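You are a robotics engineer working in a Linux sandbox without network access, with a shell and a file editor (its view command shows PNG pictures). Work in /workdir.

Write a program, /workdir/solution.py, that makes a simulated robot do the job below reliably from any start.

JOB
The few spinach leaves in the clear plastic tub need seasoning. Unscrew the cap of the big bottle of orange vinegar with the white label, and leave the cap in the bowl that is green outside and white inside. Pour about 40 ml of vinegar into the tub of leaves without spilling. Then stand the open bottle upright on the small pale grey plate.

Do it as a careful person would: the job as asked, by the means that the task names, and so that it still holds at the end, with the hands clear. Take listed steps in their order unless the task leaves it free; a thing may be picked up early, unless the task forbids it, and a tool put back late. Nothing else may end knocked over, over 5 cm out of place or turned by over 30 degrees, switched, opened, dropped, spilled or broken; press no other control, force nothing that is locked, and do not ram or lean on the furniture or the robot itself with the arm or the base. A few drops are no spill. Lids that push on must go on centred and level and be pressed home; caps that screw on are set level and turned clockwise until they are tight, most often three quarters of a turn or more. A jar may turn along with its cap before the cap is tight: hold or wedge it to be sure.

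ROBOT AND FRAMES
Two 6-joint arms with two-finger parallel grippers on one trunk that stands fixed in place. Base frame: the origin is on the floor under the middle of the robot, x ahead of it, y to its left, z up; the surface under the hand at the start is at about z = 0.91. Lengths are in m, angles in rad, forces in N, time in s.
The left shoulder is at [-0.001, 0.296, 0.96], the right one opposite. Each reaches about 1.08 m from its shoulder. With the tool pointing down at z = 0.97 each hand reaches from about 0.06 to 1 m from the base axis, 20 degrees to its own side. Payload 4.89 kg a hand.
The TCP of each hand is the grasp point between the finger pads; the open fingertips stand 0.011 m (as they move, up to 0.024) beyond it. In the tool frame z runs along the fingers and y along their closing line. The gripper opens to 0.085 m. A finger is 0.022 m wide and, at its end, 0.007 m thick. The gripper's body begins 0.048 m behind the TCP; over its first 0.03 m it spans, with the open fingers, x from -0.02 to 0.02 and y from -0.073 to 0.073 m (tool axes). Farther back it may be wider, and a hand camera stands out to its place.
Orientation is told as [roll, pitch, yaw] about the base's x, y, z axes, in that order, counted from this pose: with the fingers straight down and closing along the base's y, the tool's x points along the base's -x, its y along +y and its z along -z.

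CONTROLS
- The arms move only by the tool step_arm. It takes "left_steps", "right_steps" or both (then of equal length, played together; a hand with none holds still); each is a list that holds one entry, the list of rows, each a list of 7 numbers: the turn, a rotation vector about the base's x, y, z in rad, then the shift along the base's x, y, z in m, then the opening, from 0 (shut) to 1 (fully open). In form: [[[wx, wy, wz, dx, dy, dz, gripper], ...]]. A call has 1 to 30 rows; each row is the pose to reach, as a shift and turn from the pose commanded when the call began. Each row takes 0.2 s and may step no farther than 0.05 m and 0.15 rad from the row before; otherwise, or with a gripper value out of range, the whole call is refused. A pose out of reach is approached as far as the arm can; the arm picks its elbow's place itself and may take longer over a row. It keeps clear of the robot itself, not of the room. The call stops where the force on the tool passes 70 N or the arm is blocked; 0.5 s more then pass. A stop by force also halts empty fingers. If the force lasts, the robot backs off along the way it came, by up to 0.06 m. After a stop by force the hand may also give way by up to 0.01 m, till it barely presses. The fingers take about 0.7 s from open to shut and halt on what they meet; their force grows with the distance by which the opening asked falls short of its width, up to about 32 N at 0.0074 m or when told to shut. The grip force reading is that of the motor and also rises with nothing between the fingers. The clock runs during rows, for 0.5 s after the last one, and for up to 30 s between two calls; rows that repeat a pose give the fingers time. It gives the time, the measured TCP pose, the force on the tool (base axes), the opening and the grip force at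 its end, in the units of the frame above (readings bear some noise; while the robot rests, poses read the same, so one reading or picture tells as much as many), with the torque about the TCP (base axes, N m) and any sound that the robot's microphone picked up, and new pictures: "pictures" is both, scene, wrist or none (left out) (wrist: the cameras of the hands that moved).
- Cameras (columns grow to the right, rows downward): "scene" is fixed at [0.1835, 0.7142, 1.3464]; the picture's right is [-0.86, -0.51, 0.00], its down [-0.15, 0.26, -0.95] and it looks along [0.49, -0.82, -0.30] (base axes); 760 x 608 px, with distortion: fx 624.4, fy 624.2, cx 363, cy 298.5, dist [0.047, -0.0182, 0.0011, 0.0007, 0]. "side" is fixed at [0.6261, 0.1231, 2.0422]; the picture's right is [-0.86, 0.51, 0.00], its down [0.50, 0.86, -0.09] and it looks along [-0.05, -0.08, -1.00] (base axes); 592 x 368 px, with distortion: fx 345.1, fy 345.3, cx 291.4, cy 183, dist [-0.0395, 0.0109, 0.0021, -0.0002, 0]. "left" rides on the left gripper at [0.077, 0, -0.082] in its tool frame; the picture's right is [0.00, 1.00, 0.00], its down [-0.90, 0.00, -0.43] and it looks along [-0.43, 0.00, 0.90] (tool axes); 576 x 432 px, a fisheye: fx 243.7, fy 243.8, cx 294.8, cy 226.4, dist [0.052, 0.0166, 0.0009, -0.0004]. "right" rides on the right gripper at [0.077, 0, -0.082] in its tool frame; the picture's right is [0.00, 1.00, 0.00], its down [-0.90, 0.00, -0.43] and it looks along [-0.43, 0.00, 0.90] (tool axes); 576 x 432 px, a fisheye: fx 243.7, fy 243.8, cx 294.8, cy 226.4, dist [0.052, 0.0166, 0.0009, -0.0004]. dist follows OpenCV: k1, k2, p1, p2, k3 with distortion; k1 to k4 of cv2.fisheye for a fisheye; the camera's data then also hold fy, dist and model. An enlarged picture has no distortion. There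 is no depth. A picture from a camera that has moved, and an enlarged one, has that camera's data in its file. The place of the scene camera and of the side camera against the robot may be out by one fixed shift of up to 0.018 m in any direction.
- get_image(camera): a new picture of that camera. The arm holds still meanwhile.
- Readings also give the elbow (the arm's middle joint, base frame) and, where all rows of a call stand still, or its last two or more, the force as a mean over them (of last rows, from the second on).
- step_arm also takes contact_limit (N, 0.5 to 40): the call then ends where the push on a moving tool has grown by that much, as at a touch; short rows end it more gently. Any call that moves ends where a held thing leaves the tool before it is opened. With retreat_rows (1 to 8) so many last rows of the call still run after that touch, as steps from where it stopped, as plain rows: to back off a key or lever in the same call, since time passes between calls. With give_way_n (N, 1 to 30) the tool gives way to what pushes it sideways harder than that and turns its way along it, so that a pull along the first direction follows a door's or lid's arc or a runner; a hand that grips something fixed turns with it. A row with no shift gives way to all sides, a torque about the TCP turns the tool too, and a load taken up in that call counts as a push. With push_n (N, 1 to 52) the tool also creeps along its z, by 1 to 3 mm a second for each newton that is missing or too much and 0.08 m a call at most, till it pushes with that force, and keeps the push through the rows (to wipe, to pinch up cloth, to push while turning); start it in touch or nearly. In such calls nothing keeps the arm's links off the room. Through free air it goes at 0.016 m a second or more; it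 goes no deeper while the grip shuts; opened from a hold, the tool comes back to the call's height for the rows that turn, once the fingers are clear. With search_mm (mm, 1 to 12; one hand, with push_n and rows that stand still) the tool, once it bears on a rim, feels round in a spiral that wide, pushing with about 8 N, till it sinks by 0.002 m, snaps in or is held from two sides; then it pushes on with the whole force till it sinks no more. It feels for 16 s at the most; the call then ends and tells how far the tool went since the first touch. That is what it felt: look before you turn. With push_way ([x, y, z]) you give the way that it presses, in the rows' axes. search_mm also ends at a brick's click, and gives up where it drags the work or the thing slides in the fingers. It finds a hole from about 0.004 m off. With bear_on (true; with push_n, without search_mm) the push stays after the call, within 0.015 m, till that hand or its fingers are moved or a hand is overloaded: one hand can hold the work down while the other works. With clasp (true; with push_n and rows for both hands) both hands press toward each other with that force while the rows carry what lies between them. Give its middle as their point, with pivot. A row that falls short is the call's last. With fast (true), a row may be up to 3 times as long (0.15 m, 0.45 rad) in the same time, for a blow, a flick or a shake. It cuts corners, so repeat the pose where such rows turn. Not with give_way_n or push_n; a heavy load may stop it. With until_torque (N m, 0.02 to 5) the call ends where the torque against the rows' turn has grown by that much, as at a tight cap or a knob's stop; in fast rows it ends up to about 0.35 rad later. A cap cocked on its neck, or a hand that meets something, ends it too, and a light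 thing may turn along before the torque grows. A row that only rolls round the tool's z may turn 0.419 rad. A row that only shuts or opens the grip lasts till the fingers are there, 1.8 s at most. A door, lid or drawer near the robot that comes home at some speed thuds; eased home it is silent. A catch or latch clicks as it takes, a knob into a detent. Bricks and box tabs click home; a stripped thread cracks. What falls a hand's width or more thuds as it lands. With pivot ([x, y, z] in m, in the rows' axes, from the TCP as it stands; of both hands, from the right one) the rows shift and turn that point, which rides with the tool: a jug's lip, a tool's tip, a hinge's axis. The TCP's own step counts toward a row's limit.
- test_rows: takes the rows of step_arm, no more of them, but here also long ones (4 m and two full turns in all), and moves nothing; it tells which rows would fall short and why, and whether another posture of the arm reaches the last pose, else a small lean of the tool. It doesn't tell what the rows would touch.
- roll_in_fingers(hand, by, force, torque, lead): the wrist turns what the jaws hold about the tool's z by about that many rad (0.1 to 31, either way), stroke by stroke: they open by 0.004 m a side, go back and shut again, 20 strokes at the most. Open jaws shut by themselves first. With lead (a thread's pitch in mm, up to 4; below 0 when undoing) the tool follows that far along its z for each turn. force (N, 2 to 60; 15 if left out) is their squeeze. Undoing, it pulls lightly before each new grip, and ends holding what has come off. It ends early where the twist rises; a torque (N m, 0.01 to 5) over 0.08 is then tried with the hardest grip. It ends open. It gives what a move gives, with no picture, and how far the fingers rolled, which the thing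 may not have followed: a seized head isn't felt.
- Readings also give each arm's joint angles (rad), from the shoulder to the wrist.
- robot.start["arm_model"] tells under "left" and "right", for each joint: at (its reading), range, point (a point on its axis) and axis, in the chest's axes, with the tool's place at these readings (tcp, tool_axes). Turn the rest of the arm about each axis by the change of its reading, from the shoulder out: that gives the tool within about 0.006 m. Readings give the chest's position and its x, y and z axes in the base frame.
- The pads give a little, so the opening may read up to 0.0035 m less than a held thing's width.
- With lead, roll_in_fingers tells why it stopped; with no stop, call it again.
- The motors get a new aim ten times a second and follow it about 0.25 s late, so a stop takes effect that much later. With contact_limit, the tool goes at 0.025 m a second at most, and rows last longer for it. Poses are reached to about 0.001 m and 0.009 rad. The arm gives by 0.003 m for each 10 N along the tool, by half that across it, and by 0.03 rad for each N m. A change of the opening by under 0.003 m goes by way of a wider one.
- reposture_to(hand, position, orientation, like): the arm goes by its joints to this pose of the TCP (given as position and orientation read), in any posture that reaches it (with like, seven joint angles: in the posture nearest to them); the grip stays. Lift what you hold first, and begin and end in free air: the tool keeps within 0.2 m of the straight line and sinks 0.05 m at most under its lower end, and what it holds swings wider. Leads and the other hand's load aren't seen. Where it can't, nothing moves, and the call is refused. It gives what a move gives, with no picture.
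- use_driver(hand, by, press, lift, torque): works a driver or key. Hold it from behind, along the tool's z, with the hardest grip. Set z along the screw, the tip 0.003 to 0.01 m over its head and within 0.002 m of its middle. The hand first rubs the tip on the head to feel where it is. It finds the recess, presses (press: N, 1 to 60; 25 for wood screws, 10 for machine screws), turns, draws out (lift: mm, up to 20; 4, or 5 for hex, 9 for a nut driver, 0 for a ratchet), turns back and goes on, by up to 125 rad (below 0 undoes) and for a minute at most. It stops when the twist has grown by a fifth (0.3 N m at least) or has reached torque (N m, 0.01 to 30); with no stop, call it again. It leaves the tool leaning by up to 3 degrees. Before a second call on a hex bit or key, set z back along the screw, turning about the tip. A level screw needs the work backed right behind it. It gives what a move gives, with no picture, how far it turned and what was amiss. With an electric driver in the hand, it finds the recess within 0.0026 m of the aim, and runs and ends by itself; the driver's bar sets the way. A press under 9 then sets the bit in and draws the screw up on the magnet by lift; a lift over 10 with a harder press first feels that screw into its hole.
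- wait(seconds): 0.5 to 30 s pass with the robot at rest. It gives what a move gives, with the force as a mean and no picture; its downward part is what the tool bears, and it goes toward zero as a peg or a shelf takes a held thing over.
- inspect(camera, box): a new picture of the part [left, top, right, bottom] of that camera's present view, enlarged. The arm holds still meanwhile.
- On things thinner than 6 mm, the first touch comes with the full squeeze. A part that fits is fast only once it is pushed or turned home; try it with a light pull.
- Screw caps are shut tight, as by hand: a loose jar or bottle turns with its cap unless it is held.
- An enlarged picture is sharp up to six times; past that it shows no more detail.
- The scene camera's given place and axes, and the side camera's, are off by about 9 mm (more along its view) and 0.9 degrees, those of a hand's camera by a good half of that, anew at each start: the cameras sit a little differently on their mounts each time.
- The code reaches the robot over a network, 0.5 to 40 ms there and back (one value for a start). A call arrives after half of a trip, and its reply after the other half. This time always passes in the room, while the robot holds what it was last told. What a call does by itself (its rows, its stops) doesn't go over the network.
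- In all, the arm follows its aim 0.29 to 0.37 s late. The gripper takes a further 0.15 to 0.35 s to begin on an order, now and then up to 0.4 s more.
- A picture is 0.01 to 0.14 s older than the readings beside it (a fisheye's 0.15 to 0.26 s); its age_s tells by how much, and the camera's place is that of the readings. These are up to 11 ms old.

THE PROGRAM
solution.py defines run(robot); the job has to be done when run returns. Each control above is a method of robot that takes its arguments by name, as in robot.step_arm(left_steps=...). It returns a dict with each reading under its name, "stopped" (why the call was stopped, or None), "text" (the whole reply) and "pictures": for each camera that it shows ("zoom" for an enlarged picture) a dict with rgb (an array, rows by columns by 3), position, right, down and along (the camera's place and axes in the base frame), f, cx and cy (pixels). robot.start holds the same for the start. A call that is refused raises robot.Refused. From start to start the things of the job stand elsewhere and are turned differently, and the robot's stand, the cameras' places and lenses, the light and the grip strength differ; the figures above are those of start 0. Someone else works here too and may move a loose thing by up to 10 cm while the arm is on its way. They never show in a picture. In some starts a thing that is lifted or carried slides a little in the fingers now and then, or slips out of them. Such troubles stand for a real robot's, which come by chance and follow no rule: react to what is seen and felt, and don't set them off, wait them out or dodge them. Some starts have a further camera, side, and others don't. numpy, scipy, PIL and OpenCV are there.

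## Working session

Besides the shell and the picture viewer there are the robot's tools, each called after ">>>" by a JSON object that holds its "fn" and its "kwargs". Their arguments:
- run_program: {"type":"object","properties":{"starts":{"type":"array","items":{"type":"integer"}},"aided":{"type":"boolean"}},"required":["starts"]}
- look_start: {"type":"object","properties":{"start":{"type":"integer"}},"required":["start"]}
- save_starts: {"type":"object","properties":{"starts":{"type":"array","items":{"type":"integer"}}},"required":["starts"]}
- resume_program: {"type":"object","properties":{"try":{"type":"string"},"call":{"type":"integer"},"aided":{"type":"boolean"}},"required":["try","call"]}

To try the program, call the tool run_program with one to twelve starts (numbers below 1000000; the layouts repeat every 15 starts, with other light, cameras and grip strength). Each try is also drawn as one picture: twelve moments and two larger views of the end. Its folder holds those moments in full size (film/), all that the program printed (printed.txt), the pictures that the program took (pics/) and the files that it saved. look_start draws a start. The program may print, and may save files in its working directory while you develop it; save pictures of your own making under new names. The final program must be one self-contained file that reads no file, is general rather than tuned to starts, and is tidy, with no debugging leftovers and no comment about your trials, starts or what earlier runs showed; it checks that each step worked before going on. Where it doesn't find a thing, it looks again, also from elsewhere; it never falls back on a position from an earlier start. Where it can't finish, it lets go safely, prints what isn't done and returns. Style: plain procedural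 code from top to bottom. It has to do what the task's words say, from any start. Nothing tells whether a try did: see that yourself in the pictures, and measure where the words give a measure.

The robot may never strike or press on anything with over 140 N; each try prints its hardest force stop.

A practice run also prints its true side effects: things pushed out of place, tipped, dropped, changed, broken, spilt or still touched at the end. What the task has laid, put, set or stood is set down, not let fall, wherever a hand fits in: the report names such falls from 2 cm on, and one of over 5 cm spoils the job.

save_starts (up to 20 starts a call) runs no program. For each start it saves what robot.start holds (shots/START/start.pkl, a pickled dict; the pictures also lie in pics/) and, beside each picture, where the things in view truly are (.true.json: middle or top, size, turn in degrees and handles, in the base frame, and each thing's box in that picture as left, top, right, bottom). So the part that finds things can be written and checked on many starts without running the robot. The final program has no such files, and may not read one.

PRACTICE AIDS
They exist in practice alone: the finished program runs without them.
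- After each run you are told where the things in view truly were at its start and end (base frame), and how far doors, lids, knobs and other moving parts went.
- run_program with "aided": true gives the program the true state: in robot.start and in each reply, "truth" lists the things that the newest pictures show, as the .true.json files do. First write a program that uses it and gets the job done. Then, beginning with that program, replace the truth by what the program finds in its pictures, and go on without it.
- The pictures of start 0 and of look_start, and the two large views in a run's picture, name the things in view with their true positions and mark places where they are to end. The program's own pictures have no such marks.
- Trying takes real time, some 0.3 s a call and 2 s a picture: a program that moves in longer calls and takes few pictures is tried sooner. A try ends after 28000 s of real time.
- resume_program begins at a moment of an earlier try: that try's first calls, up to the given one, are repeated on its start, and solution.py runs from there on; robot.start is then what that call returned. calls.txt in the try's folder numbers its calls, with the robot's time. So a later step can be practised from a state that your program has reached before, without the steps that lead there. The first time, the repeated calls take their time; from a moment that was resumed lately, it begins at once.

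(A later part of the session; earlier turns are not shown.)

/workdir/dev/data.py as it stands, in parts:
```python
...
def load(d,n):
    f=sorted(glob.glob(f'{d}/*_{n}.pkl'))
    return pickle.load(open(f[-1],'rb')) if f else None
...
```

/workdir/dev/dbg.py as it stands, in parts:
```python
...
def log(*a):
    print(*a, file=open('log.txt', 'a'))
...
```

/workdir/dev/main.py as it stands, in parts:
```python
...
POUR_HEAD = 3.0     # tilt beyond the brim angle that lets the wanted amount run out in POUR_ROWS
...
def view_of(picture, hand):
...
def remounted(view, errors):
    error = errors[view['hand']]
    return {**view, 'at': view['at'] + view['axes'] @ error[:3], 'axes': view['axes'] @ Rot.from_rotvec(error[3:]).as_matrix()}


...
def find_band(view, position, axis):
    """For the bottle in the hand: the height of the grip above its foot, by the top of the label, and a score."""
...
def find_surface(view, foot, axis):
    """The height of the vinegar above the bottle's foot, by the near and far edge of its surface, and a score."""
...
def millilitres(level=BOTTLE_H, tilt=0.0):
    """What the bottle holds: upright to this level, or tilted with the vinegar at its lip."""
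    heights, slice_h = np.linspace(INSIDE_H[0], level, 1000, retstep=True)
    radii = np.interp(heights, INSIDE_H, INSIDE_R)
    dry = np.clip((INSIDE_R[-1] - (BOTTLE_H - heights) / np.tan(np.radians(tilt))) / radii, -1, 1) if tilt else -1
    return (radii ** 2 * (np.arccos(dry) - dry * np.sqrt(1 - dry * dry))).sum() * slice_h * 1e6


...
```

```bash
cd /workdir; sed -n 640,900p dev/main.py; cat dev/dbg.py; cat dev/build.sh; cat dev/show.py; ls runs dev
```

```text
                known['grip'] = position[2] - TABLE
                return
            release_bottle(robot)
    raise Trouble('the right hand got no hold of the bottle')


def put_back(robot):
    """Stand the bottle, however it hangs in the fingers, where it stood last and let go of it."""
    position, axes = pose('right')
    if holds('right') and apart(position, known['bottle']) > 0.02:
        move(robot, 'right', np.r_[position[:2], CARRY_Z], level(np.degrees(np.arctan2(axes[1, 2], axes[0, 2]))), pace=0.7)
        move(robot, 'right', np.r_[known['bottle'], CARRY_Z + 0.03], level(side_yaw(known['bottle'])), pace=0.55)
    if holds('right'):
        lower(robot, 'right', TABLE + GRIP_H - 0.02, 6)
    release_bottle(robot)


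def carry(robot, position, axes):
    """Take the bottle upright to this pose and return the ml in it. If it slips, stand it down and take a new grip."""
    for _ in range(5):
        if not holds('right'):
            take_bottle(robot)
        watch_tub(robot)
        try:
            if pose('right')[0][2] < CARRY_Z - 0.01:
                rise(robot, 'right', CARRY_Z, pace=0.55)
                gauge(robot)
            move(robot, 'right', position, axes, pace=0.6)
            return gauge(robot)
        except Slipped:
            put_back(robot)
    raise Trouble('the bottle does not stay in the fingers')


def hold_bottle(robot):
    """Hold the bottle with the right hand, standing where the left hand reaches its cap."""
    watch_tub(robot)
    move(robot, 'right', np.array([0.42, -0.28, TABLE + 0.39]), down())
    yaw = side_yaw(known['bottle'])
    now.update(robot.reposture_to(hand='right', position=(np.r_[known['bottle'], TABLE + 0.36] - 0.16 * heading(yaw)).tolist(),
                                  orientation=np.radians([0, 90, yaw - 180]).tolist(), like=[0.5, 0, 0, 2.2, 0.68, -1.6, 0]))
    take_bottle(robot)
    for share in np.arange(0, 1, 0.1):
        xy = known['bottle'] + share * (known['bowl'] - known['bottle'])
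        free = apart(xy, known['plate']) > PLATE_R + 0.05 and apart(xy, known['bowl']) > BOWL_R + 0.1
        if (free or not share) and reaches(robot, 'left', [(np.r_[xy, TABLE + CAP_TOP + 0.06], down())]):
            if share:
                carry(robot, np.r_[xy, CARRY_Z], level(side_yaw(xy)))
                known['bottle'] = xy
                put_back(robot)
                take_bottle(robot)
            return
    raise Trouble('the left hand does not reach the cap')


def unscrew_cap(robot):
    """Turn the cap off with the left hand and lift it clear of the neck."""
    cap = np.r_[known['bottle'], TABLE + CAP_TOP + 0.006]
    opening['left'] = 0.7
    move(robot, 'left', cap + 0.04 * UP, down())
    if move(robot, 'left', cap, pace=0.3, touch=4):
        raise Trouble('the left fingers do not get round the cap')
    for _ in range(4):
        grip(robot, 'left', 0)
        if abs(now['left_width'] - 2 * CAP_R) > 0.005:
            raise Trouble('the left fingers are not on the cap')
        now.update(robot.roll_in_fingers(hand='left', by=-12, force=30, torque=2.0, lead=-3))
        if 'come off' in (now['stopped'] or ''):
            known['cap'] = known['bottle']
            return
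    raise Trouble('the cap does not come off')


def unwind(robot):
    """Lift the left hand above the bottle and bring its wrist back to the middle of its range."""
    rise(robot, 'left', TABLE + CAP_TOP + 0.045, pace=0.4)
    position, axes = pose('left')
    move(robot, 'left', position, turn('z', -np.degrees(now['left_joint angles'][-1])) @ axes)


def fetch_cap(robot):
    """Find the cap that has slipped from the left fingers, on the neck or on the table, and take it up again."""
    grip(robot, 'left', 1)
    unwind(robot)
    views = []
    for azimuth, distance in ((110, 0.25), (60, 0.12), (160, 0.15)):
        move(robot, 'left', *eye_on(known['cap'], azimuth, distance, TABLE + 0.42))
        views.append(look(robot, 'left'))
    if find('cap', views, around(known['bottle'], 0.005), TABLE + CAP_TOP - 0.012) is not None:
        return unscrew_cap(robot)
    known['cap'] = find('cap', views, around(known['cap'], 0.35))
    if known['cap'] is None:
        raise Trouble('the cap has slipped and is not to be seen')
    axes = clear_of_bottle(known['cap'])
    move(robot, 'left', np.r_[known['cap'], TABLE + 0.29], axes)
    if move(robot, 'left', np.r_[known['cap'], TABLE + 0.1], touch=4):
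        raise Trouble('the left hand does not get at the cap')
    refind(robot, 'cap')
    opening['left'] = 0.7
    move(robot, 'left', np.r_[known['cap'], TABLE + 0.09], pace=0.3)
    move(robot, 'left', np.r_[known['cap'], lower(robot, 'left', TABLE, 1.5) + 0.005])
    grip(robot, 'left', 0)


def lay_cap(robot):
    """Lay the held cap in the middle of the bowl. False if the bowl has moved or the cap is not seen in it."""
    for z, slack in ((TABLE + 0.29, 0.02), (TABLE + 0.12, 0.008)):
        move(robot, 'left', np.r_[known['bowl'], z], clear_of_bottle(known['bowl']), pace=0.7)
        if refind(robot, 'bowl') > slack:
            return False
    lower(robot, 'left', TABLE + BOWL_FLOOR, 1.5)
    known['cap'] = known['bowl']
    grip(robot, 'left', 0.6)
    rise(robot, 'left', TABLE + 0.17)
    grip(robot, 'left', 1)
    refind(robot, 'bowl')
    return find('cap', [look(robot, 'left')], around(known['bowl'], 0.01), TABLE + BOWL_FLOOR) is not None


def leave_cap(robot):
    for _ in range(6):
        try:
            if not holds('left'):
                fetch_cap(robot)
            unwind(robot)
            if lay_cap(robot):
                rise(robot, 'left', TABLE + 0.33)
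                return
        except Slipped:
            known['cap'] = pose('left')[0][:2]
    raise Trouble('the cap does not get into the bowl')


def pour_pose(aim, tilt):
    """The right hand's pose at this tilt. Pouring, the lip is over the aim; upright, the bottle is clear of the tub."""
    lip = level(POUR_YAW, 74) @ [BOTTLE_H - known['grip'], MOUTH_R, 0]
    pouring = np.r_[aim - lip[:2], TABLE + TUB_H + 0.11]
    upright = np.r_[pouring[:2], CARRY_Z] - 0.04 * heading(POUR_YAW - 90) - 0.02 * heading(POUR_YAW)
    return upright + min(tilt / 60, 1) * (pouring - upright), level(POUR_YAW, tilt)


def choose_aim(robot):
    """A point over the tub, as far inside its rim as the right arm's reach allows."""
    spin = turn('z', known['tub'][2])[:2, :2]
    stream = 0.03 * np.abs(heading(POUR_YAW - 90)[:2] @ spin)
    for margin in (0.07, 0.06, 0.05, 0.04, 0.03):
        room = np.maximum(TUB_HALF - stream - margin, 0)
        aim = known['tub'][:2] + spin @ np.clip((RIGHT_ARM_AXIS - known['tub'][:2]) @ spin, -room, room)
        if reaches(robot, 'right', [pour_pose(aim + 0.008 * heading(40)[:2], tilt) for tilt in (0, 60, 80)]):
            return aim
    raise Trouble('the tub is out of reach')


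def tip(robot, aim, amount, keep):
    """Tip the bottle, which holds this amount, so far that about `keep` ml stay in it. Not if the tub has moved."""
    ready, final = brim_angle(amount) - 4, brim_angle(keep) + POUR_HEAD
    move(robot, 'right', *pour_pose(aim, ready), pace=0.7)
    if refind(robot, 'tub') < 0.025:
        tilts = np.r_[np.linspace(ready, final, 4)[1:], [final] * POUR_ROWS, np.linspace(final, ready - 4, 5)[1:]]
        play(robot, 'right', [pour_pose(aim, tilt) for tilt in tilts])
        rest(robot, 1.0)
    move(robot, 'right', *pour_pose(aim, 0), pace=0.7)


def pour(robot):
    watch_tub(robot)
    refind(robot, 'tub')
    full = None
    for _ in range(7):
        aim = choose_aim(robot)
        amount = carry(robot, *pour_pose(aim, 0))
        full = full or amount
        if full - amount > POUR_ML - POUR_SLACK_ML:
            print(f'Poured about {full - amount:.0f} ml.')
            return
        if refind(robot, 'tub') < 0.025:
            tip(robot, aim, amount, full - POUR_ML)
    raise Trouble(f'only about {full - amount:.0f} ml ran out')


def stand_bottle(robot):
    for _ in range(5):
        carry(robot, np.r_[known['plate'], CARRY_Z], level(side_yaw(known['plate'])))
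        move(robot, 'left', *eye_on(known['plate'], 100, 0.36, TABLE + 0.39))
        if refind(robot, 'plate') > 0.02:
            continue
        move(robot, 'right', np.r_[known['plate'], TABLE + known['grip'] + 0.05], pace=0.4)
        if refind(robot, 'plate') > 0.01:
            continue
        lower(robot, 'right', TABLE + GRIP_H - 0.02, 6)
        release_bottle(robot)
        refind(robot, 'bottle', ('right', 'left'), (TABLE + PLATE_FLOOR,))
        refind(robot, 'plate')
        if apart(known['bottle'], known['plate']) < 0.03:
            return
    raise Trouble('the bottle does not get onto the plate')


def drop_work_left(robot):
    if holds('left') and 'cap' in known:
        unwind(robot)
        move(robot, 'left', np.r_[known['bowl'], TABLE + 0.29], clear_of_bottle(known['bowl']))
        lower(robot, 'left', TABLE, 1.5)
    grip(robot, 'left', 0.7)
    unwind(robot)
    if known.get('tub') is not None:
        watch_tub(robot)


def let_go(robot):
    """Put down what the hands hold and take them clear, as far as that can be done."""
    for hand, step in (('left', drop_work_left), ('right', put_back)):
        try:
            if hand == 'left' or opening['right'] == 0:
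                step(robot)
        except (Trouble, robot.Refused) as trouble:
            print(f'While letting go: {trouble}.')


def run(robot):
    now.update(robot.start)
    opening.update(left=1, right=1)
    mounts.clear()
    known.clear()
    steps = ((survey, 'find the things'), (hold_bottle, 'take hold of the bottle'), (unscrew_cap, 'unscrew the cap'),
             (leave_cap, 'leave the cap in the bowl'), (pour, 'pour the vinegar'), (stand_bottle, 'stand the bottle on the plate'))
    for done, (step, _) in enumerate(steps):
        try:
            step(robot)
        except (Trouble, robot.Refused) as trouble:
            let_go(robot)
            print(f'Stopped because {trouble}. Not done: ' + '; '.join(text for _, text in steps[done:]) + '.')
            return
    print('Done.')


# ======================= DEV WRAPPER =======================
import pickle, sys, time
NAMES = {'bottle': 'cider vinegar bottle', 'bowl': 'cereal bowl', 'plate': 'side plate', 'tub': 'clear salad tub', 'cap': 'lid'}
TR, CNT = {}, [0]
def log(*a):
    print(*a, file=open('log.txt', 'a'))
def where():
    f, out = sys._getframe(2), []
    while f and f.f_code.co_name != 'run':
        out.append(f.f_code.co_name); f = f.f_back
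    return '<'.join(n for n in out if n not in ('call', '<listcomp>', 'snap', 'look', 'play', 'rest'))
class Proxy:
    def __init__(s, r): s.r, s.start, s.Refused = r, r.start, r.Refused
    def __getattr__(s, name):
        def call(**kw):
            if name == 'step_arm' and DRY and 'right_steps' in kw and len(kw['right_steps'][0]) == POUR_ROWS + 7 and where().startswith('tip'):
                kw['right_steps'] = [[[0.0] * 7] * 3]; known['dry'] = True
            r = getattr(s.r, name)(**kw); CNT[0] += 1
            if name in ('get_image', 'inspect'):
                pickle.dump({'pictures': r['pictures'], 'truth': r.get('truth'), 'now': {k: v for k, v in now.items() if k not in ('pictures', 'truth')},
                             'mounts': dict(mounts), 'known': dict(known), 'where': where()}, open(f'{CNT[0]:03d}.pkl', 'wb'))
                log(CNT[0], name, kw['camera'], where())
                for t in r.get('truth') or []:
                    for k, n in NAMES.items():
                        if t['name'] != n: continue
                        h = {'bottle': 'right', 'cap': 'left'}.get(k)
                        if h and holds(h):
                            p, R = pose(h); e = R.T @ (t['centre'] - p); log('     in hand', k, e.round(4), t['tilt'])
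                            if 'in' + k in TR and np.linalg.norm(e - TR['in' + k]) > 0.0025: print('SLID', k, CNT[0], where(), (1e3 * (e - TR['in' + k])).round(1), t['tilt'])
                            TR['in' + k] = e
                        elif 'in' + k in TR: TR['in' + k] = np.array({'bottle': [0.003, 0, 0], 'cap': [0, 0, 0.013]}[k])
                        elif k in TR and k != 'cap' and 'in' + k not in TR and np.linalg.norm(np.subtract(t['centre'], TR[k]['centre'])) > 0.004:
                            print('MOVED', k, CNT[0], where(), TR[k]['centre'], t['centre'], t['yaw'], t['tilt'])
                        TR[k] = t
            elif name == 'test_rows':
                log(CNT[0], name, where(), r['text'][:200])
            else:
                hs = [h for h in ('left', 'right') if h + '_steps' in kw or kw.get('hand') == h]
                if name == 'wait' and 'upward' in where(): log(CNT[0], 'force', r.get('left_mean force'), r.get('right_mean force'))
                for h in hs:
                    log(CNT[0], name, h, where(), 't', r['clock'], r[h + '_position'], np.degrees(r[h + '_orientation']).round(1), 'F', r[h + '_ft_force'], 'w', r[h + '_width'], 'q', np.round(r[h + '_joint angles'], 1), (r['stopped'] or '')[:150])
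                snd = [l for l in r['text'].split('\n') if 'sound' in l or 'heard' in l]
                if snd: print('SOUND', CNT[0], where(), snd)
            return r
        return call
def wrap(name, f):
    def g(views, area, *a):
        t0 = time.process_time(); place, score = f(views, area, *a); t = TR.get(name)
        err = None if t is None else (1e3 * (place[:2] - t['centre'][:2])).round(1)
        log('   FIND', name, len(views), np.round(place, 4), 'score %.2f' % score, 'err', err, t and t['yaw'], 'cpu %.1f' % (time.process_time() - t0))
        if score < 1.2 * FINDERS[name][1]: print('LOW', name, CNT[0], '%.2f' % score, err)
        return place, score
    return g
for _n, (_f, _s) in list(FINDERS.items()): FINDERS[_n] = (wrap(_n, _f), _s)
def logged(f):
    def g(*a):
        r = f(*a); log('   ', f.__name__, np.round(r, 4)); return r
    return g
find_band, find_surface = logged(find_band), logged(find_surface)
def told(f):
    def g(*a):
        print('CALL', f.__name__, CNT[0]); return f(*a)
    return g
put_back, fetch_cap = told(put_back), told(fetch_cap)
_gauge, _run = gauge, run
def gauge(robot):
    ml = _gauge(robot); log('   GAUGE %.1f ml grip %.4f' % (ml, known['grip']))
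    if WEIGH and 'pour' in where(): now.update(robot.wait(seconds=WEIGH)); log('   WEIGHT', now['right_mean force']); print('gauge %.1f weight' % ml, now['right_mean force'][2])
    return ml - 40 * known.get('dry', 0)
def run(robot):
    _run(Proxy(robot))
cd /workdir
if [ "$1" = final ]; then cp dev/main.py solution.py; else (cat dev/main.py; echo "DRY, WEIGH = ${2:-0}, ${3:-0}"; cat dev/dbg.py) > solution.py; fi
python -m py_compile solution.py && rm -rf __pycache__ && wc -l solution.py
import sys, pickle, cv2, numpy as np
# show.py cols H runs/X 85 88 ...
cols=int(sys.argv[1]); H=int(sys.argv[2]); ims=[]
for a in sys.argv[3:]:
    if a.startswith('runs/'): run=a; continue
    r=pickle.load(open(f'{run}/{int(a):03d}.pkl','rb'))
    im=list(r['pictures'].values())[0]['rgb'][:,:,::-1].copy()
    im=cv2.resize(im,(round(im.shape[1]*H/im.shape[0]),H),interpolation=cv2.INTER_AREA)
    cv2.putText(im,run[5:]+' '+a,(3,14),0,0.45,(0,255,255),1); ims.append(im)
rows=[np.hstack(ims[k:k+cols]) for k in range(0,len(ims),cols)]
W=max(r.shape[1] for r in rows)
cv2.imwrite('/workdir/dev/v.png',np.vstack([np.pad(r,((0,0),(0,W-r.shape[1]),(0,0))) for r in rows]))
dev:
build.sh
cat.py
data.py
dbg.py
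det.py
e1.py
e2.py
e3.py
e4.py
fit.py
fix.pkl
kin.py
lib.py
m_left.png
m_scene.png
m_side.png
main.py
mont.py
sheet.py
show.py
summ.py
t1.py
t10.py
t11.py
t2.py
t3.py
t4.py
t5.py
t6.py
t7.py
t8.py
t9.py
v.png
vis.py
vol.py

runs:
002_start0
003_start0
004_start0
005_start1
005_start14
005_start6
006_start10
006_start11
006_start12
006_start13
006_start15
006_start2
006_start3
006_start4
006_start5
006_start7
006_start8
006_start9
007_start6
008_start6
009_start6
010_start20
010_start21
010_start22
010_start23
010_start24
010_start25
010_start26
010_start27
010_start28
010_start29
010_start30
010_start31
```

```bash
cd /workdir; ls runs/010_start25 runs/010_start25/film; grep -nE "GAUGE|WEIGHT|tip|find_band|find_surface" runs/010_start25/log.txt | cut -c1-220; cat runs/010_start25/printed.txt; ls runs/010_start25/*.txt
```

```text
runs/010_start25:
003.pkl
006.pkl
009.pkl
012.pkl
015.pkl
018.pkl
021.pkl
024.pkl
030.pkl
032.pkl
035.pkl
037.pkl
040.pkl
042.pkl
045.pkl
047.pkl
050.pkl
061.pkl
064.pkl
074.pkl
076.pkl
080.pkl
085.pkl
088.pkl
090.pkl
093.pkl
101.pkl
103.pkl
106.pkl
114.pkl
116.pkl
119.pkl
127.pkl
131.pkl
134.pkl
137.pkl
148.pkl
150.pkl
152.pkl
calls.txt
film
film.png
log.txt
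pics
printed.txt
solution.py

runs/010_start25/film:
00_0s.png
01_13s.png
02_44s.png
03_56s.png
04_78s.png
05_110s.png
06_130s.png
07_147s.png
08_174s.png
09_196s.png
10_231s.png
11_255s.png
85:    find_band [0.123  0.1625]
86:    find_surface [0.2036 0.3105]
87:   GAUGE 795.6 ml grip 0.1230
91:    find_band [0.1224 0.1769]
92:    find_surface [0.1954 0.3167]
93:   GAUGE 779.2 ml grip 0.1224
97:91 step_arm right move<tip<pour t 163.0 [0.7093, 0.2421, 1.1053] [-89.8  28.4 155.1] F [0.2, -0.4, -11.2] w 0.0767 q [ 0.5  0.8  0.   0.9  0.1 -0.9  1.1] 
98:93 get_image left refind<tip<pour
101:94 step_arm right tip<pour t 169.9 [0.7081, 0.2421, 1.1078] [-90.1  31.7 155. ] F [0.1, -1.0, -11.5] w 0.0767 q [ 0.5  0.8  0.   0.9  0.1 -0.9  1. ] 
102:96 step_arm right move<tip<pour t 174.5 [0.6648, 0.2408, 1.1905] [-144.2   89.7  100.6] F [0.0, -0.1, -11.6] w 0.0767 q [ 0.5  0.7  0.   0.9  0.  -1.   0. ] 
108:    find_band [0.1208 0.1521]
109:    find_surface [0.1835 0.3345]
110:   GAUGE 745.8 ml grip 0.1208
114:104 step_arm right move<tip<pour t 184.8 [0.709, 0.2423, 1.1067] [-90.2  24.  154.9] F [-0.1, 0.5, -10.7] w 0.0767 q [ 0.5  0.8  0.   0.9  0.1 -0.9  1.2] 
115:106 get_image left refind<tip<pour
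118:107 step_arm right tip<pour t 191.5 [0.7088, 0.2421, 1.1035] [-90.1  27.4 154.9] F [-0.5, 0.0, -10.6] w 0.0767 q [ 0.5  0.8  0.   0.9  0.1 -0.9  1.1] 
119:109 step_arm right move<tip<pour t 196.3 [0.6636, 0.2413, 1.1902] [ -41.7   89.8 -156.7] F [0.8, -0.3, -10.8] w 0.0767 q [ 0.5  0.7  0.   0.9  0.  -1.   0. ] 
125:    find_band [0.1226 0.1579]
126:    find_surface [0.1828 0.3771]
127:   GAUGE 743.5 ml grip 0.1226
131:117 step_arm right move<tip<pour t 206.7 [0.7099, 0.2414, 1.1053] [-89.8  23.  155.1] F [-0.3, 1.6, -10.8] w 0.0767 q [ 0.5  0.8  0.   0.9  0.1 -0.9  1.2] 
132:119 get_image left refind<tip<pour
135:120 step_arm right tip<pour t 213.3 [0.7091, 0.2418, 1.1044] [-90.3  26.9 154.9] F [-0.7, -0.4, -10.9] w 0.0767 q [ 0.5  0.8  0.   0.9  0.1 -0.9  1.1] 
136:122 step_arm right move<tip<pour t 218.1 [0.6643, 0.2424, 1.191] [-137.5   89.7  107.4] F [-0.5, 0.3, -10.9] w 0.0767 q [ 0.5  0.7  0.   0.9  0.  -1.   0. ] 
142:    find_band [0.1226 0.1739]
143:    find_surface [0.181  0.4267]
144:   GAUGE 737.4 ml grip 0.1226
149:    find_band [0.1216 0.2184]
150:    find_surface [0.1794 0.4351]
151:   GAUGE 731.8 ml grip 0.1216
SOUND 124 move<watch_tub<carry<pour ['heard: thud']
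Poured about 42 ml.
Done.
runs/010_start25/calls.txt
runs/010_start25/log.txt
runs/010_start25/printed.txt
```

```bash
cd /workdir; sed -n 112,160p runs/010_start25/log.txt | cut -c1-230; python - <<'E'
import pickle
for n in (90,93,103,106,116,119,127,134,137,148,150,152):
    r=pickle.load(open(f'runs/010_start25/{n:03d}.pkl','rb'))
    print(n,[(t['name'][:10],t['centre']) for t in r['truth'] if 'leaf' in t['name'] or 'spin' in t['name'] or 'tub' in t['name']])
E
python dev/show.py 3 400 runs/010_start25 90 106 119 134 137 150
```

```text
     in hand bottle [ 0.0025  0.0001 -0.0024] 0
   FIND tub 1 [0.871 0.195 4.5  ] score 0.50 err [4. 5.] 5.0 cpu 1.6
104 step_arm right move<tip<pour t 184.8 [0.709, 0.2423, 1.1067] [-90.2  24.  154.9] F [-0.1, 0.5, -10.7] w 0.0767 q [ 0.5  0.8  0.   0.9  0.1 -0.9  1.2] 
106 get_image left refind<tip<pour
     in hand bottle [ 0.0029 -0.0003 -0.0015] 67
   FIND tub 1 [0.87  0.194 4.5  ] score 0.52 err [3. 4.] 5.0 cpu 1.6
107 step_arm right tip<pour t 191.5 [0.7088, 0.2421, 1.1035] [-90.1  27.4 154.9] F [-0.5, 0.0, -10.6] w 0.0767 q [ 0.5  0.8  0.   0.9  0.1 -0.9  1.1] 
109 step_arm right move<tip<pour t 196.3 [0.6636, 0.2413, 1.1902] [ -41.7   89.8 -156.7] F [0.8, -0.3, -10.8] w 0.0767 q [ 0.5  0.7  0.   0.9  0.  -1.   0. ] 
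110 test_rows reaches<choose_aim<pour every row is in reach
111 step_arm left move<watch_tub<carry<pour t 197.2 [0.8077, 0.3648, 1.2376] [  0.3 -30.3 -70.1] F [0.2, 1.1, 0.5] w 0.0853 q [-0.3  0.5  0.   0.7  1.3  1.  -1.5] 
112 step_arm right move<carry<pour t 198.1 [0.664, 0.2413, 1.1901] [ 68.5  89.7 -46.5] F [-0.5, 0.3, -10.2] w 0.0767 q [ 0.5  0.7  0.   0.9  0.  -1.  -0. ] 
114 inspect right gauge<gauge<carry<pour
     in hand bottle [ 0.0029 -0.0003 -0.0016] 0
    find_band [0.1226 0.1579]
    find_surface [0.1828 0.3771]
   GAUGE 743.5 ml grip 0.1226
116 get_image left refind<pour
     in hand bottle [ 0.0029 -0.0003 -0.0017] 0
   FIND tub 1 [0.871 0.193 4.5  ] score 0.49 err [4. 3.] 5.0 cpu 1.6
117 step_arm right move<tip<pour t 206.7 [0.7099, 0.2414, 1.1053] [-89.8  23.  155.1] F [-0.3, 1.6, -10.8] w 0.0767 q [ 0.5  0.8  0.   0.9  0.1 -0.9  1.2] 
119 get_image left refind<tip<pour
     in hand bottle [ 0.0022  0.0002 -0.0018] 67
   FIND tub 1 [0.87  0.194 4.5  ] score 0.50 err [3. 4.] 5.0 cpu 1.4
120 step_arm right tip<pour t 213.3 [0.7091, 0.2418, 1.1044] [-90.3  26.9 154.9] F [-0.7, -0.4, -10.9] w 0.0767 q [ 0.5  0.8  0.   0.9  0.1 -0.9  1.1] 
122 step_arm right move<tip<pour t 218.1 [0.6643, 0.2424, 1.191] [-137.5   89.7  107.4] F [-0.5, 0.3, -10.9] w 0.0767 q [ 0.5  0.7  0.   0.9  0.  -1.   0. ] 
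123 test_rows reaches<choose_aim<pour every row is in reach
124 step_arm left move<watch_tub<carry<pour t 219.0 [0.8078, 0.3653, 1.2385] [  0.2 -30.3 -69.6] F [-0.5, -0.9, -1.1] w 0.0853 q [-0.3  0.5  0.   0.7  1.3  1.  -1.5] 
125 step_arm right move<carry<pour t 219.9 [0.6647, 0.2405, 1.1898] [-127.2   89.7  117.7] F [0.1, -0.1, -10.6] w 0.0767 q [ 0.5  0.7  0.   0.9  0.  -1.   0. ] 
127 inspect right gauge<gauge<carry<pour
     in hand bottle [ 0.0031 -0.     -0.0016] 0
    find_band [0.1226 0.1739]
    find_surface [0.181  0.4267]
   GAUGE 737.4 ml grip 0.1226
128 step_arm left move<watch_tub<carry<stand_bottle t 223.4 [0.8069, 0.3658, 1.2386] [ -0.1 -30.7 -70.1] F [-0.3, -0.4, 0.4] w 0.0853 q [-0.3  0.5  0.   0.7  1.3  1.  -1.5] 
129 step_arm right move<carry<stand_bottle t 228.2 [0.6101, -0.2797, 1.1886] [  14.5   89.8 -179.4] F [0.4, -0.1, -11.1] w 0.0767 q [ 0.2 -0.1  0.   1.9  0.2 -2.   0. ] 
131 inspect right gauge<gauge<carry<stand_bottle
     in hand bottle [ 0.0025  0.0001 -0.0024] 0
    find_band [0.1216 0.2184]
    find_surface [0.1794 0.4351]
   GAUGE 731.8 ml grip 0.1216
132 step_arm left move<stand_bottle t 233.8 [0.5647, -0.031, 1.2755] [  0.  -34.  -80.1] F [-0.4, 0.2, -0.3] w 0.0853 q [ 0.3  0.2  0.   1.2  1.7  1.1 -1. ] 
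134 get_image left refind<stand_bottle
     in hand bottle [ 0.0025 -0.0005 -0.0017] 0
   FIND plate 1 [ 0.61  -0.282] score 0.78 err [-3. -2.] 78.0 cpu 0.0
135 step_arm right move<stand_bottle t 237.0 [0.6097, -0.2824, 1.0825] [  15.7   89.8 -178.2] F [-0.2, -0.3, -11.0] w 0.0767 q [ 0.2  0.   0.   2.1  0.5 -2.   0. ] 
137 get_image left refind<stand_bottle
     in hand bottle [ 0.0032  0.     -0.0019] 0
   FIND plate 1 [ 0.609 -0.281] score 0.67 err [-4. -1.] 78.0 cpu 0.0
138 force [0.46, 0.0, 0.17] [-0.04, -0.14, -10.72]
90 [('clear sala', [0.867, 0.19, 0.952]), ('spinach le', [0.796, 0.222, 0.918]), ('spinach le', [0.863, 0.16, 0.918]), ('spinach le', [0.948, 0.212, 0.919])]
93 [('clear sala', [0.867, 0.19, 0.952]), ('spinach le', [0.796, 0.222, 0.918]), ('spinach le', [0.863, 0.16, 0.918]), ('spinach le', [0.948, 0.212, 0.919])]
103 [('clear sala', [0.867, 0.19, 0.952]), ('spinach le', [0.796, 0.222, 0.918]), ('spinach le', [0.864, 0.16, 0.918]), ('spinach le', [0.948, 0.212, 0.919])]
106 [('clear sala', [0.867, 0.19, 0.952]), ('spinach le', [0.796, 0.222, 0.919]), ('spinach le', [0.864, 0.16, 0.918]), ('spinach le', [0.948, 0.212, 0.919])]
116 [('clear sala', [0.867, 0.19, 0.952]), ('spinach le', [0.796, 0.222, 0.918]), ('spinach le', [0.864, 0.16, 0.918]), ('spinach le', [0.951, 0.213, 0.919])]
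119 [('clear sala', [0.867, 0.19, 0.952]), ('spinach le', [0.796, 0.222, 0.918]), ('spinach le', [0.864, 0.16, 0.918]), ('spinach le', [0.951, 0.213, 0.919])]
127 [('clear sala', [0.867, 0.19, 0.952]), ('spinach le', [0.796, 0.222, 0.918]), ('spinach le', [0.483, 0.153, 0.916]), ('spinach le', [0.864, 0.16, 0.918])]
134 [('clear sala', [0.867, 0.19, 0.952]), ('spinach le', [0.818, -0.565, 0.975]), ('spinach le', [0.793, -0.579, 0.977]), ('spinach le', [0.483, 0.153, 0.916]), ('spinach le', [0.789, -0.59, 0.971]), ('spinach le', [0.772, -0.617, 0.979])]
137 [('clear sala', [0.867, 0.19, 0.952]), ('spinach le', [0.818, -0.565, 0.975]), ('spinach le', [0.793, -0.579, 0.977]), ('spinach le', [0.789, -0.59, 0.971]), ('spinach le', [0.772, -0.617, 0.979]), ('spinach le', [0.864, -0.556, 0.979])]
148 [('clear sala', [0.867, 0.19, 0.952]), ('spinach le', [0.483, 0.153, 0.916]), ('spinach le', [0.793, -0.579, 0.977]), ('spinach le', [0.818, -0.565, 0.975]), ('spinach le', [0.789, -0.59, 0.971]), ('spinach le', [0.772, -0.617, 0.979])]
150 [('clear sala', [0.867, 0.19, 0.952]), ('spinach le', [0.483, 0.153, 0.916]), ('spinach le', [0.793, -0.579, 0.977]), ('spinach le', [0.818, -0.565, 0.975]), ('spinach le', [0.789, -0.59, 0.971]), ('spinach le', [0.772, -0.617, 0.979])]
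152 [('clear sala', [0.867, 0.19, 0.952]), ('spinach le', [0.483, 0.153, 0.916]), ('spinach le', [0.793, -0.579, 0.977]), ('spinach le', [0.818, -0.565, 0.975]), ('spinach le', [0.789, -0.59, 0.971]), ('spinach le', [0.772, -0.617, 0.979])]
```

View /workdir/dev/v.png

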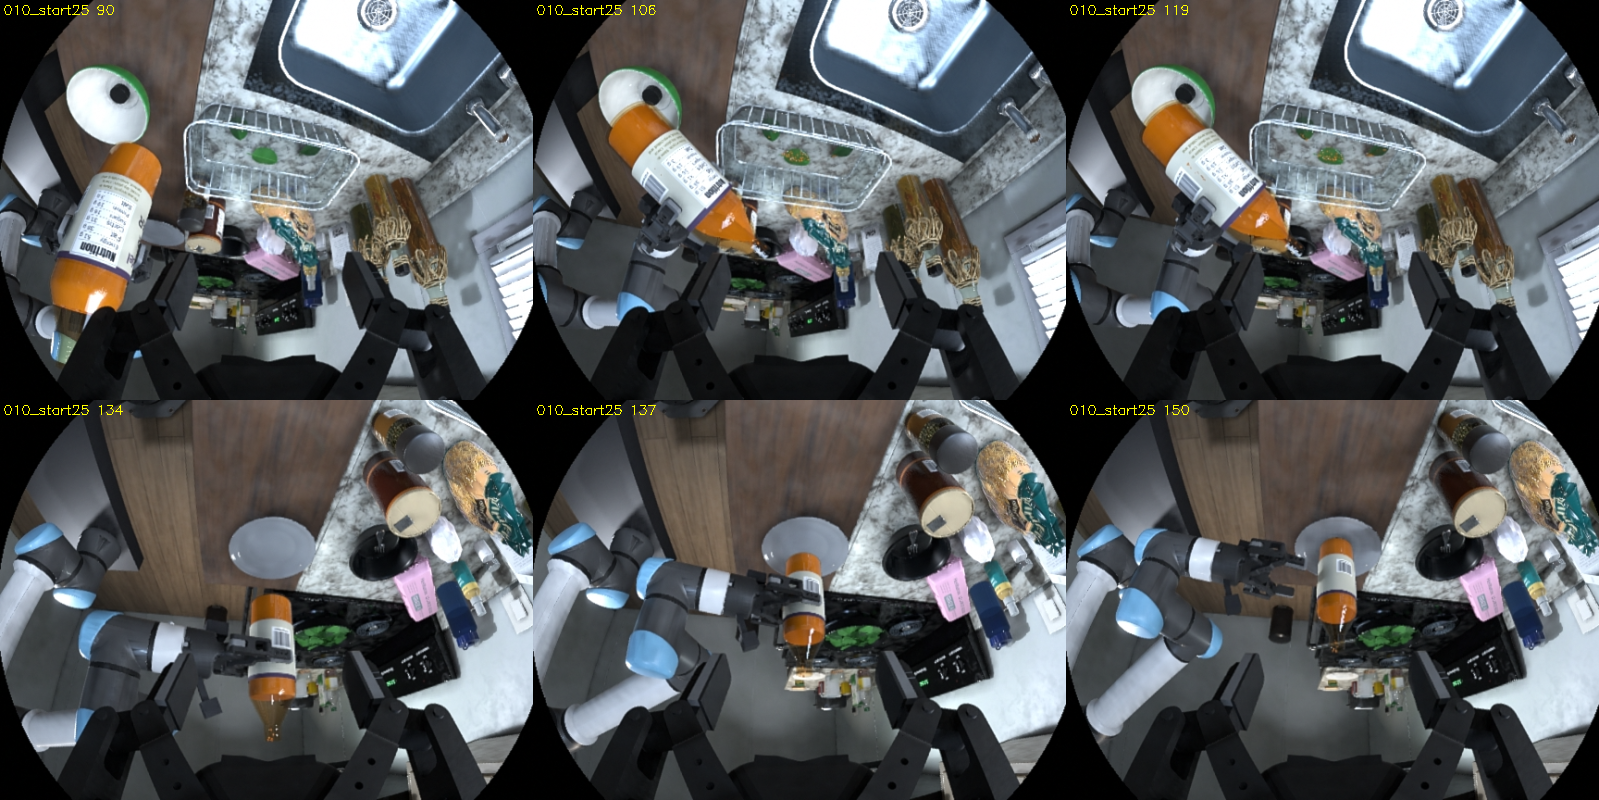

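View /workdir/runs/010_start25/film.png

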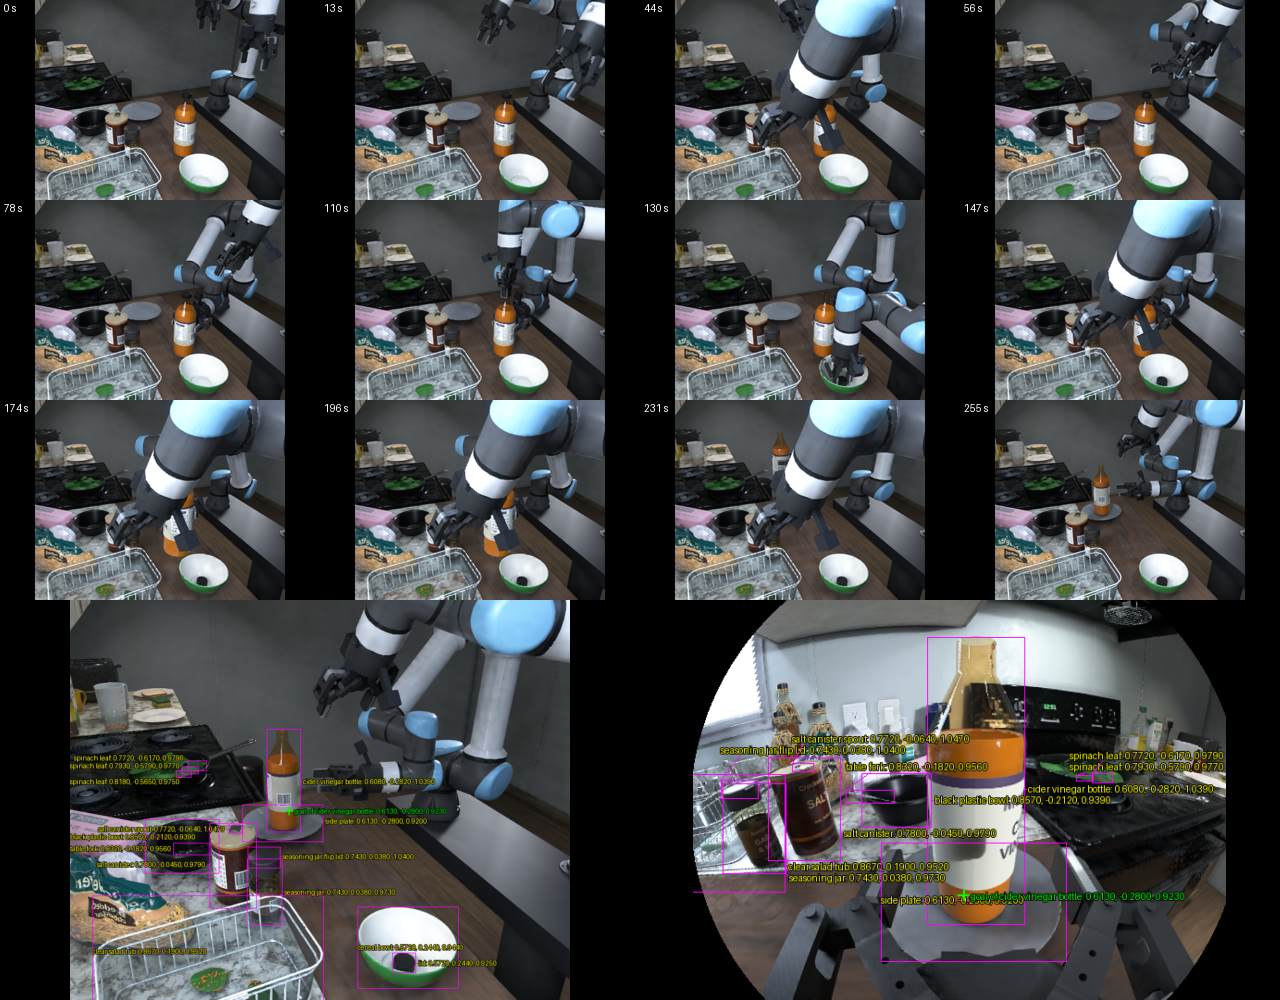

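```bash
cd /workdir; python dev/show.py 4 400 runs/010_start25 85 88 101 114 127 131 148 152; cat runs/010_start25/calls.txt | sed -n 115,130p | cut -c1-200
```

```text
115 201.8 s wait
116 201.8 s get_image
117 206.7 s step_arm
118 207.8 s wait
119 207.8 s get_image
120 213.3 s step_arm
121 214.8 s wait
122 218.1 s step_arm
123 218.1 s test_rows
124 219.0 s step_arm
125 219.9 s step_arm
126 222.4 s wait
127 222.4 s inspect
128 223.4 s step_arm
129 228.2 s step_arm
130 230.8 s wait
```

View /workdir/dev/v.png

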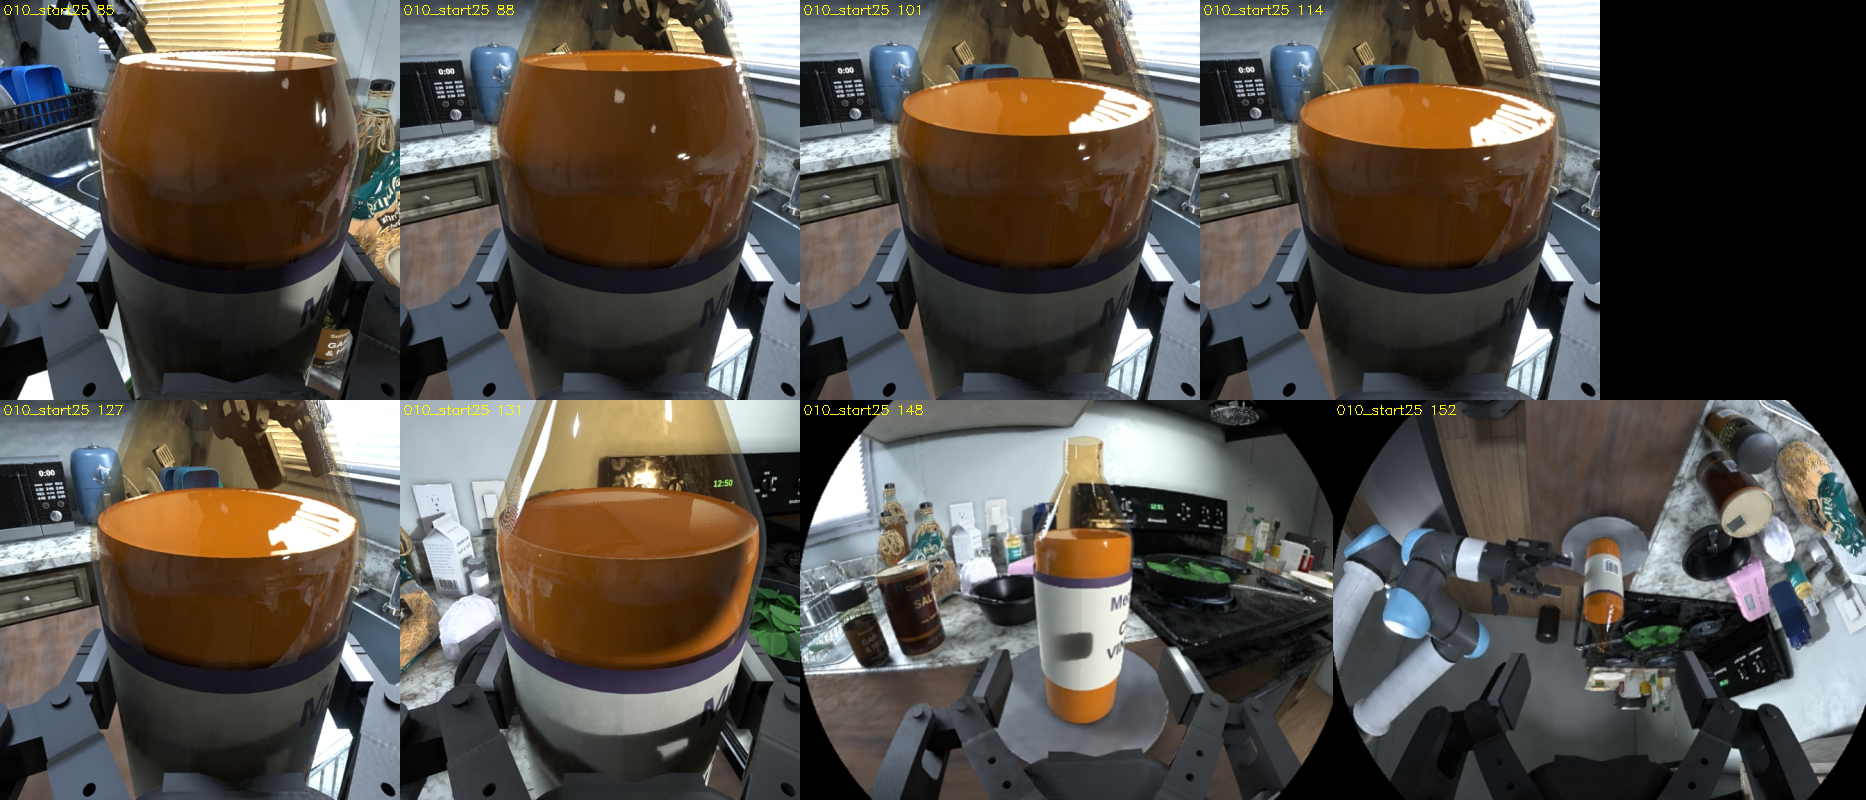

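```bash
cd /workdir
cat > dev/t12.py <<'E'
import sys, glob, pickle, re, numpy as np
sys.path.insert(0,'dev'); import main as M
np.set_printoptions(suppress=True, precision=4, linewidth=200)
def lev(r):
    v=M.remounted(M.view_of(r['pictures']['right'],'right'), r['mounts'])
    t=[t for t in r['truth'] if t['name']=='cider vinegar bottle'][0]
    p=np.r_[t['centre'][:2], r['now']['right_position'][2]]
    g,s=M.find_band(v,p,M.UP)
    h,s2=M.find_surface(v,p-g*M.UP,M.UP)
    return M.millilitres(h), p[2]-g-M.TABLE, s, s2
for run in sorted(glob.glob('runs/010_*'))+['runs/009_start6']:
    out=[]
    for f in sorted(glob.glob(run+'/*.pkl')):
        r=pickle.load(open(f,'rb'))
        if 'right' in r['pictures'] and ('close_in' in r['where'] or 'stand_bottle' in r['where']) and r['now']['right_position'][2]<1.08:
            ml,z,s,s2=lev(r); out.append('%s:%.0f(%.1f %.2f %.2f)'%(f[-7:-4],ml,z*1e3,s,s2))
    print(run[5:],' '.join(out))
    L=open(run+'/log.txt').read()
    print('      gauge',re.findall(r'GAUGE (\S+)',L), 'ready', [round(90-float(x.split()[1]),1) for x in re.findall(r'move<tip<pour t \S+ \[[^\]]*\] \[([^\]]*)\]',L)][::2])
E
python dev/t12.py
```

```text
010_start20 040:772(0.7 0.25 0.40) 045:773(0.1 0.29 0.40) 122:725(7.4 0.39 0.32)
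      gauge ['770.8', '770.0', '723.8', '723.4'] ready [63.2]
010_start21 040:770(1.4 0.46 0.44) 045:771(1.6 0.41 0.37) 135:744(1.1 0.48 0.38) 140:743(1.7 0.43 0.52) 172:747(7.6 0.50 0.48)
      gauge ['771.6', '786.7', '726.0', '742.2', '762.3'] ready [60.0]
010_start22 040:767(0.8 0.30 0.37) 045:765(-0.1 0.32 0.27) 122:735(7.7 0.41 0.42)
      gauge ['771.3', '772.6', '735.7', '733.6'] ready [62.9]
010_start23 040:766(-0.4 0.36 0.43) 045:761(-0.2 0.39 0.37) 122:731(6.4 0.44 0.24)
      gauge ['788.1', '773.6', '734.0', '731.5'] ready [62.5]
010_start24 040:771(1.7 0.23 0.47) 045:767(1.2 0.38 0.36) 122:737(8.2 0.46 0.49)
      gauge ['765.4', '772.9', '736.4', '738.8'] ready [63.0]
010_start25 040:768(-0.1 0.25 0.46) 045:763(0.2 0.43 0.41) 148:733(6.1 0.49 0.42)
      gauge ['795.6', '779.2', '745.8', '743.5', '737.4', '731.8'] ready [61.6, 66.0, 67.0]
010_start26 040:771(0.9 0.18 0.48) 045:767(1.3 0.33 0.39) 122:703(7.4 0.45 0.39)
      gauge ['757.6', '766.7', '726.0', '726.4'] ready [64.1]
010_start27 040:771(0.6 0.46 0.75) 045:772(0.3 0.40 0.60) 133:733(0.2 0.49 0.39) 138:732(0.4 0.43 0.27) 168:737(6.6 0.43 0.44)
      gauge ['771.3', '775.6', '738.5', '725.6', '725.6'] ready [62.3]
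010_start28 040:771(0.2 0.45 0.40) 045:771(0.4 0.43 0.33) 122:730(6.8 0.48 0.44)
      gauge ['766.7', '767.8', '719.6', '716.9'] ready [63.4]
010_start29 040:772(0.5 0.42 0.46) 045:773(0.3 0.43 0.33) 122:742(6.7 0.48 0.34)
      gauge ['776.4', '778.5', '741.5', '738.5'] ready [61.8]
010_start30 040:770(0.6 0.48 0.16) 045:766(0.4 0.47 0.21) 098:774(0.6 0.49 0.17) 103:773(0.4 0.44 0.22) 172:736(0.8 0.48 0.30) 177:735(0.5 0.44 0.35) 212:736(0.6 0.48 0.34) 217:735(0.6 0.46 0.37) 249:739(6.8 0.49 0.41)
      gauge ['770.2', '780.4', '755.2', '692.9', '731.5', '737.1'] ready [61.7, 65.3]
010_start31 040:761(0.3 0.48 0.43) 045:756(0.8 0.45 0.41) 135:676(0.6 0.47 0.23) 140:703(0.6 0.43 0.15) 170:724(6.7 0.48 0.20)
      gauge ['765.1', '764.0', '716.5', '730.4', '742.8'] ready [64.0]
009_start6 040:770(0.8 0.48 0.64) 045:769(1.2 0.28 0.49) 127:738(6.8 0.48 0.61)
      gauge ['772.6', '772.3', '734.7', '736.4'] ready [63.0]
```

```bash
cd /workdir; for r in runs/010_*; do echo $r; grep -E "SLID|CALL|SOUND|MOVED" $r/printed.txt | cut -c1-120; done; grep -h WEIGHT runs/008*/log.txt runs/009*/log.txt; diff <(head -873 runs/010_start30/solution.py) dev/main.py
```

```text
runs/010_start20
runs/010_start21
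SLID bottle 90 gauge<gauge<carry<pour [-5.9  0.1 -0.3] 5
SLID bottle 95 refind<tip<pour [-10.3  -0.1  -0.7] 60
SLID bottle 107 gauge<gauge<carry<stand_bottle [-14.9  -0.1  -0.3] 9
CALL put_back 107
SLID bottle 153 gauge<gauge<carry<stand_bottle [-5.4 -0.2  0.4] 5
runs/010_start22
runs/010_start23
runs/010_start24
runs/010_start25
SOUND 124 move<watch_tub<carry<pour ['heard: thud']
runs/010_start26
runs/010_start27
SLID bottle 105 gauge<gauge<carry<stand_bottle [-10.9  -0.1  -0.1] 4
CALL put_back 105
runs/010_start28
SLID bottle 105 gauge<gauge<carry<stand_bottle [-4.7  0.5 -0.3] 0
runs/010_start29
SLID bottle 105 gauge<gauge<carry<stand_bottle [-5.8  0.2 -1. ] 0
runs/010_start30
CALL put_back 83
SLID bottle 116 gauge<gauge<carry<pour [-8.4  0.3 -0.5] 1
SLID bottle 134 refind<tip<pour [-2.7  0.9 -1.1] 65
SLID bottle 142 gauge<gauge<carry<pour [-6.9 -0.1 -0.2] 3
CALL put_back 146
SLID bottle 187 gauge<gauge<carry<stand_bottle [-48.4  -0.1   1.2] 3
CALL put_back 187
runs/010_start31
SLID bottle 90 gauge<gauge<carry<pour [-5.2  0.1  0.6] 0
SLID bottle 107 gauge<gauge<carry<stand_bottle [-8.6 -0.4  0.3] 3
CALL put_back 107
SLID bottle 150 gauge<gauge<carry<stand_bottle [ 0.  -0.3 -2.8] 0
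   WEIGHT [-0.02, 0.02, -11.38]
   WEIGHT [0.03, 0.02, -11.05]
   WEIGHT [-0.02, 0.03, -10.99]
   WEIGHT [0.02, 0.0, -10.97]
   WEIGHT [0.05, 0.04, -11.44]
   WEIGHT [0.01, 0.01, -11.41]
   WEIGHT [-0.01, -0.01, -11.05]
```

```bash
cd /workdir
python - <<'E'
import pickle,glob,numpy as np
for run in sorted(glob.glob('runs/010_*'))+['runs/009_start6','runs/008_start6']:
    ref=None; out=[]
    for f in sorted(glob.glob(run+'/*.pkl')):
        r=pickle.load(open(f,'rb'))
        L=np.array([t['centre'] for t in r['truth'] if 'spinach' in t['name'] and t['centre'][1]>-0.3])
        if len(L)!=3: continue
        if ref is not None:
            d=np.linalg.norm(L[:,None]-ref[None],axis=2).min(1).max()
            if d>0.0015: out.append('%s:%s %.0fmm'%(f[-7:-4],r['where'][:10],d*1e3)); ref=L
        else: ref=L
    print(run,out)
E
```

```text
runs/010_start20 []
runs/010_start21 ['103:gauge<gaug 2mm']
runs/010_start22 []
runs/010_start23 []
runs/010_start24 ['101:gauge<gaug 6mm']
runs/010_start25 ['114:gauge<gaug 3mm', '127:gauge<gaug 321mm']
runs/010_start26 ['101:gauge<gaug 2mm']
runs/010_start27 []
runs/010_start28 ['101:gauge<gaug 3mm']
runs/010_start29 []
runs/010_start30 ['142:gauge<gaug 35mm']
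runs/010_start31 ['103:gauge<gaug 25mm']
runs/009_start6 ['103:gauge<gaug 6mm']
runs/008_start6 ['121:gauge<gaug 2mm']
```

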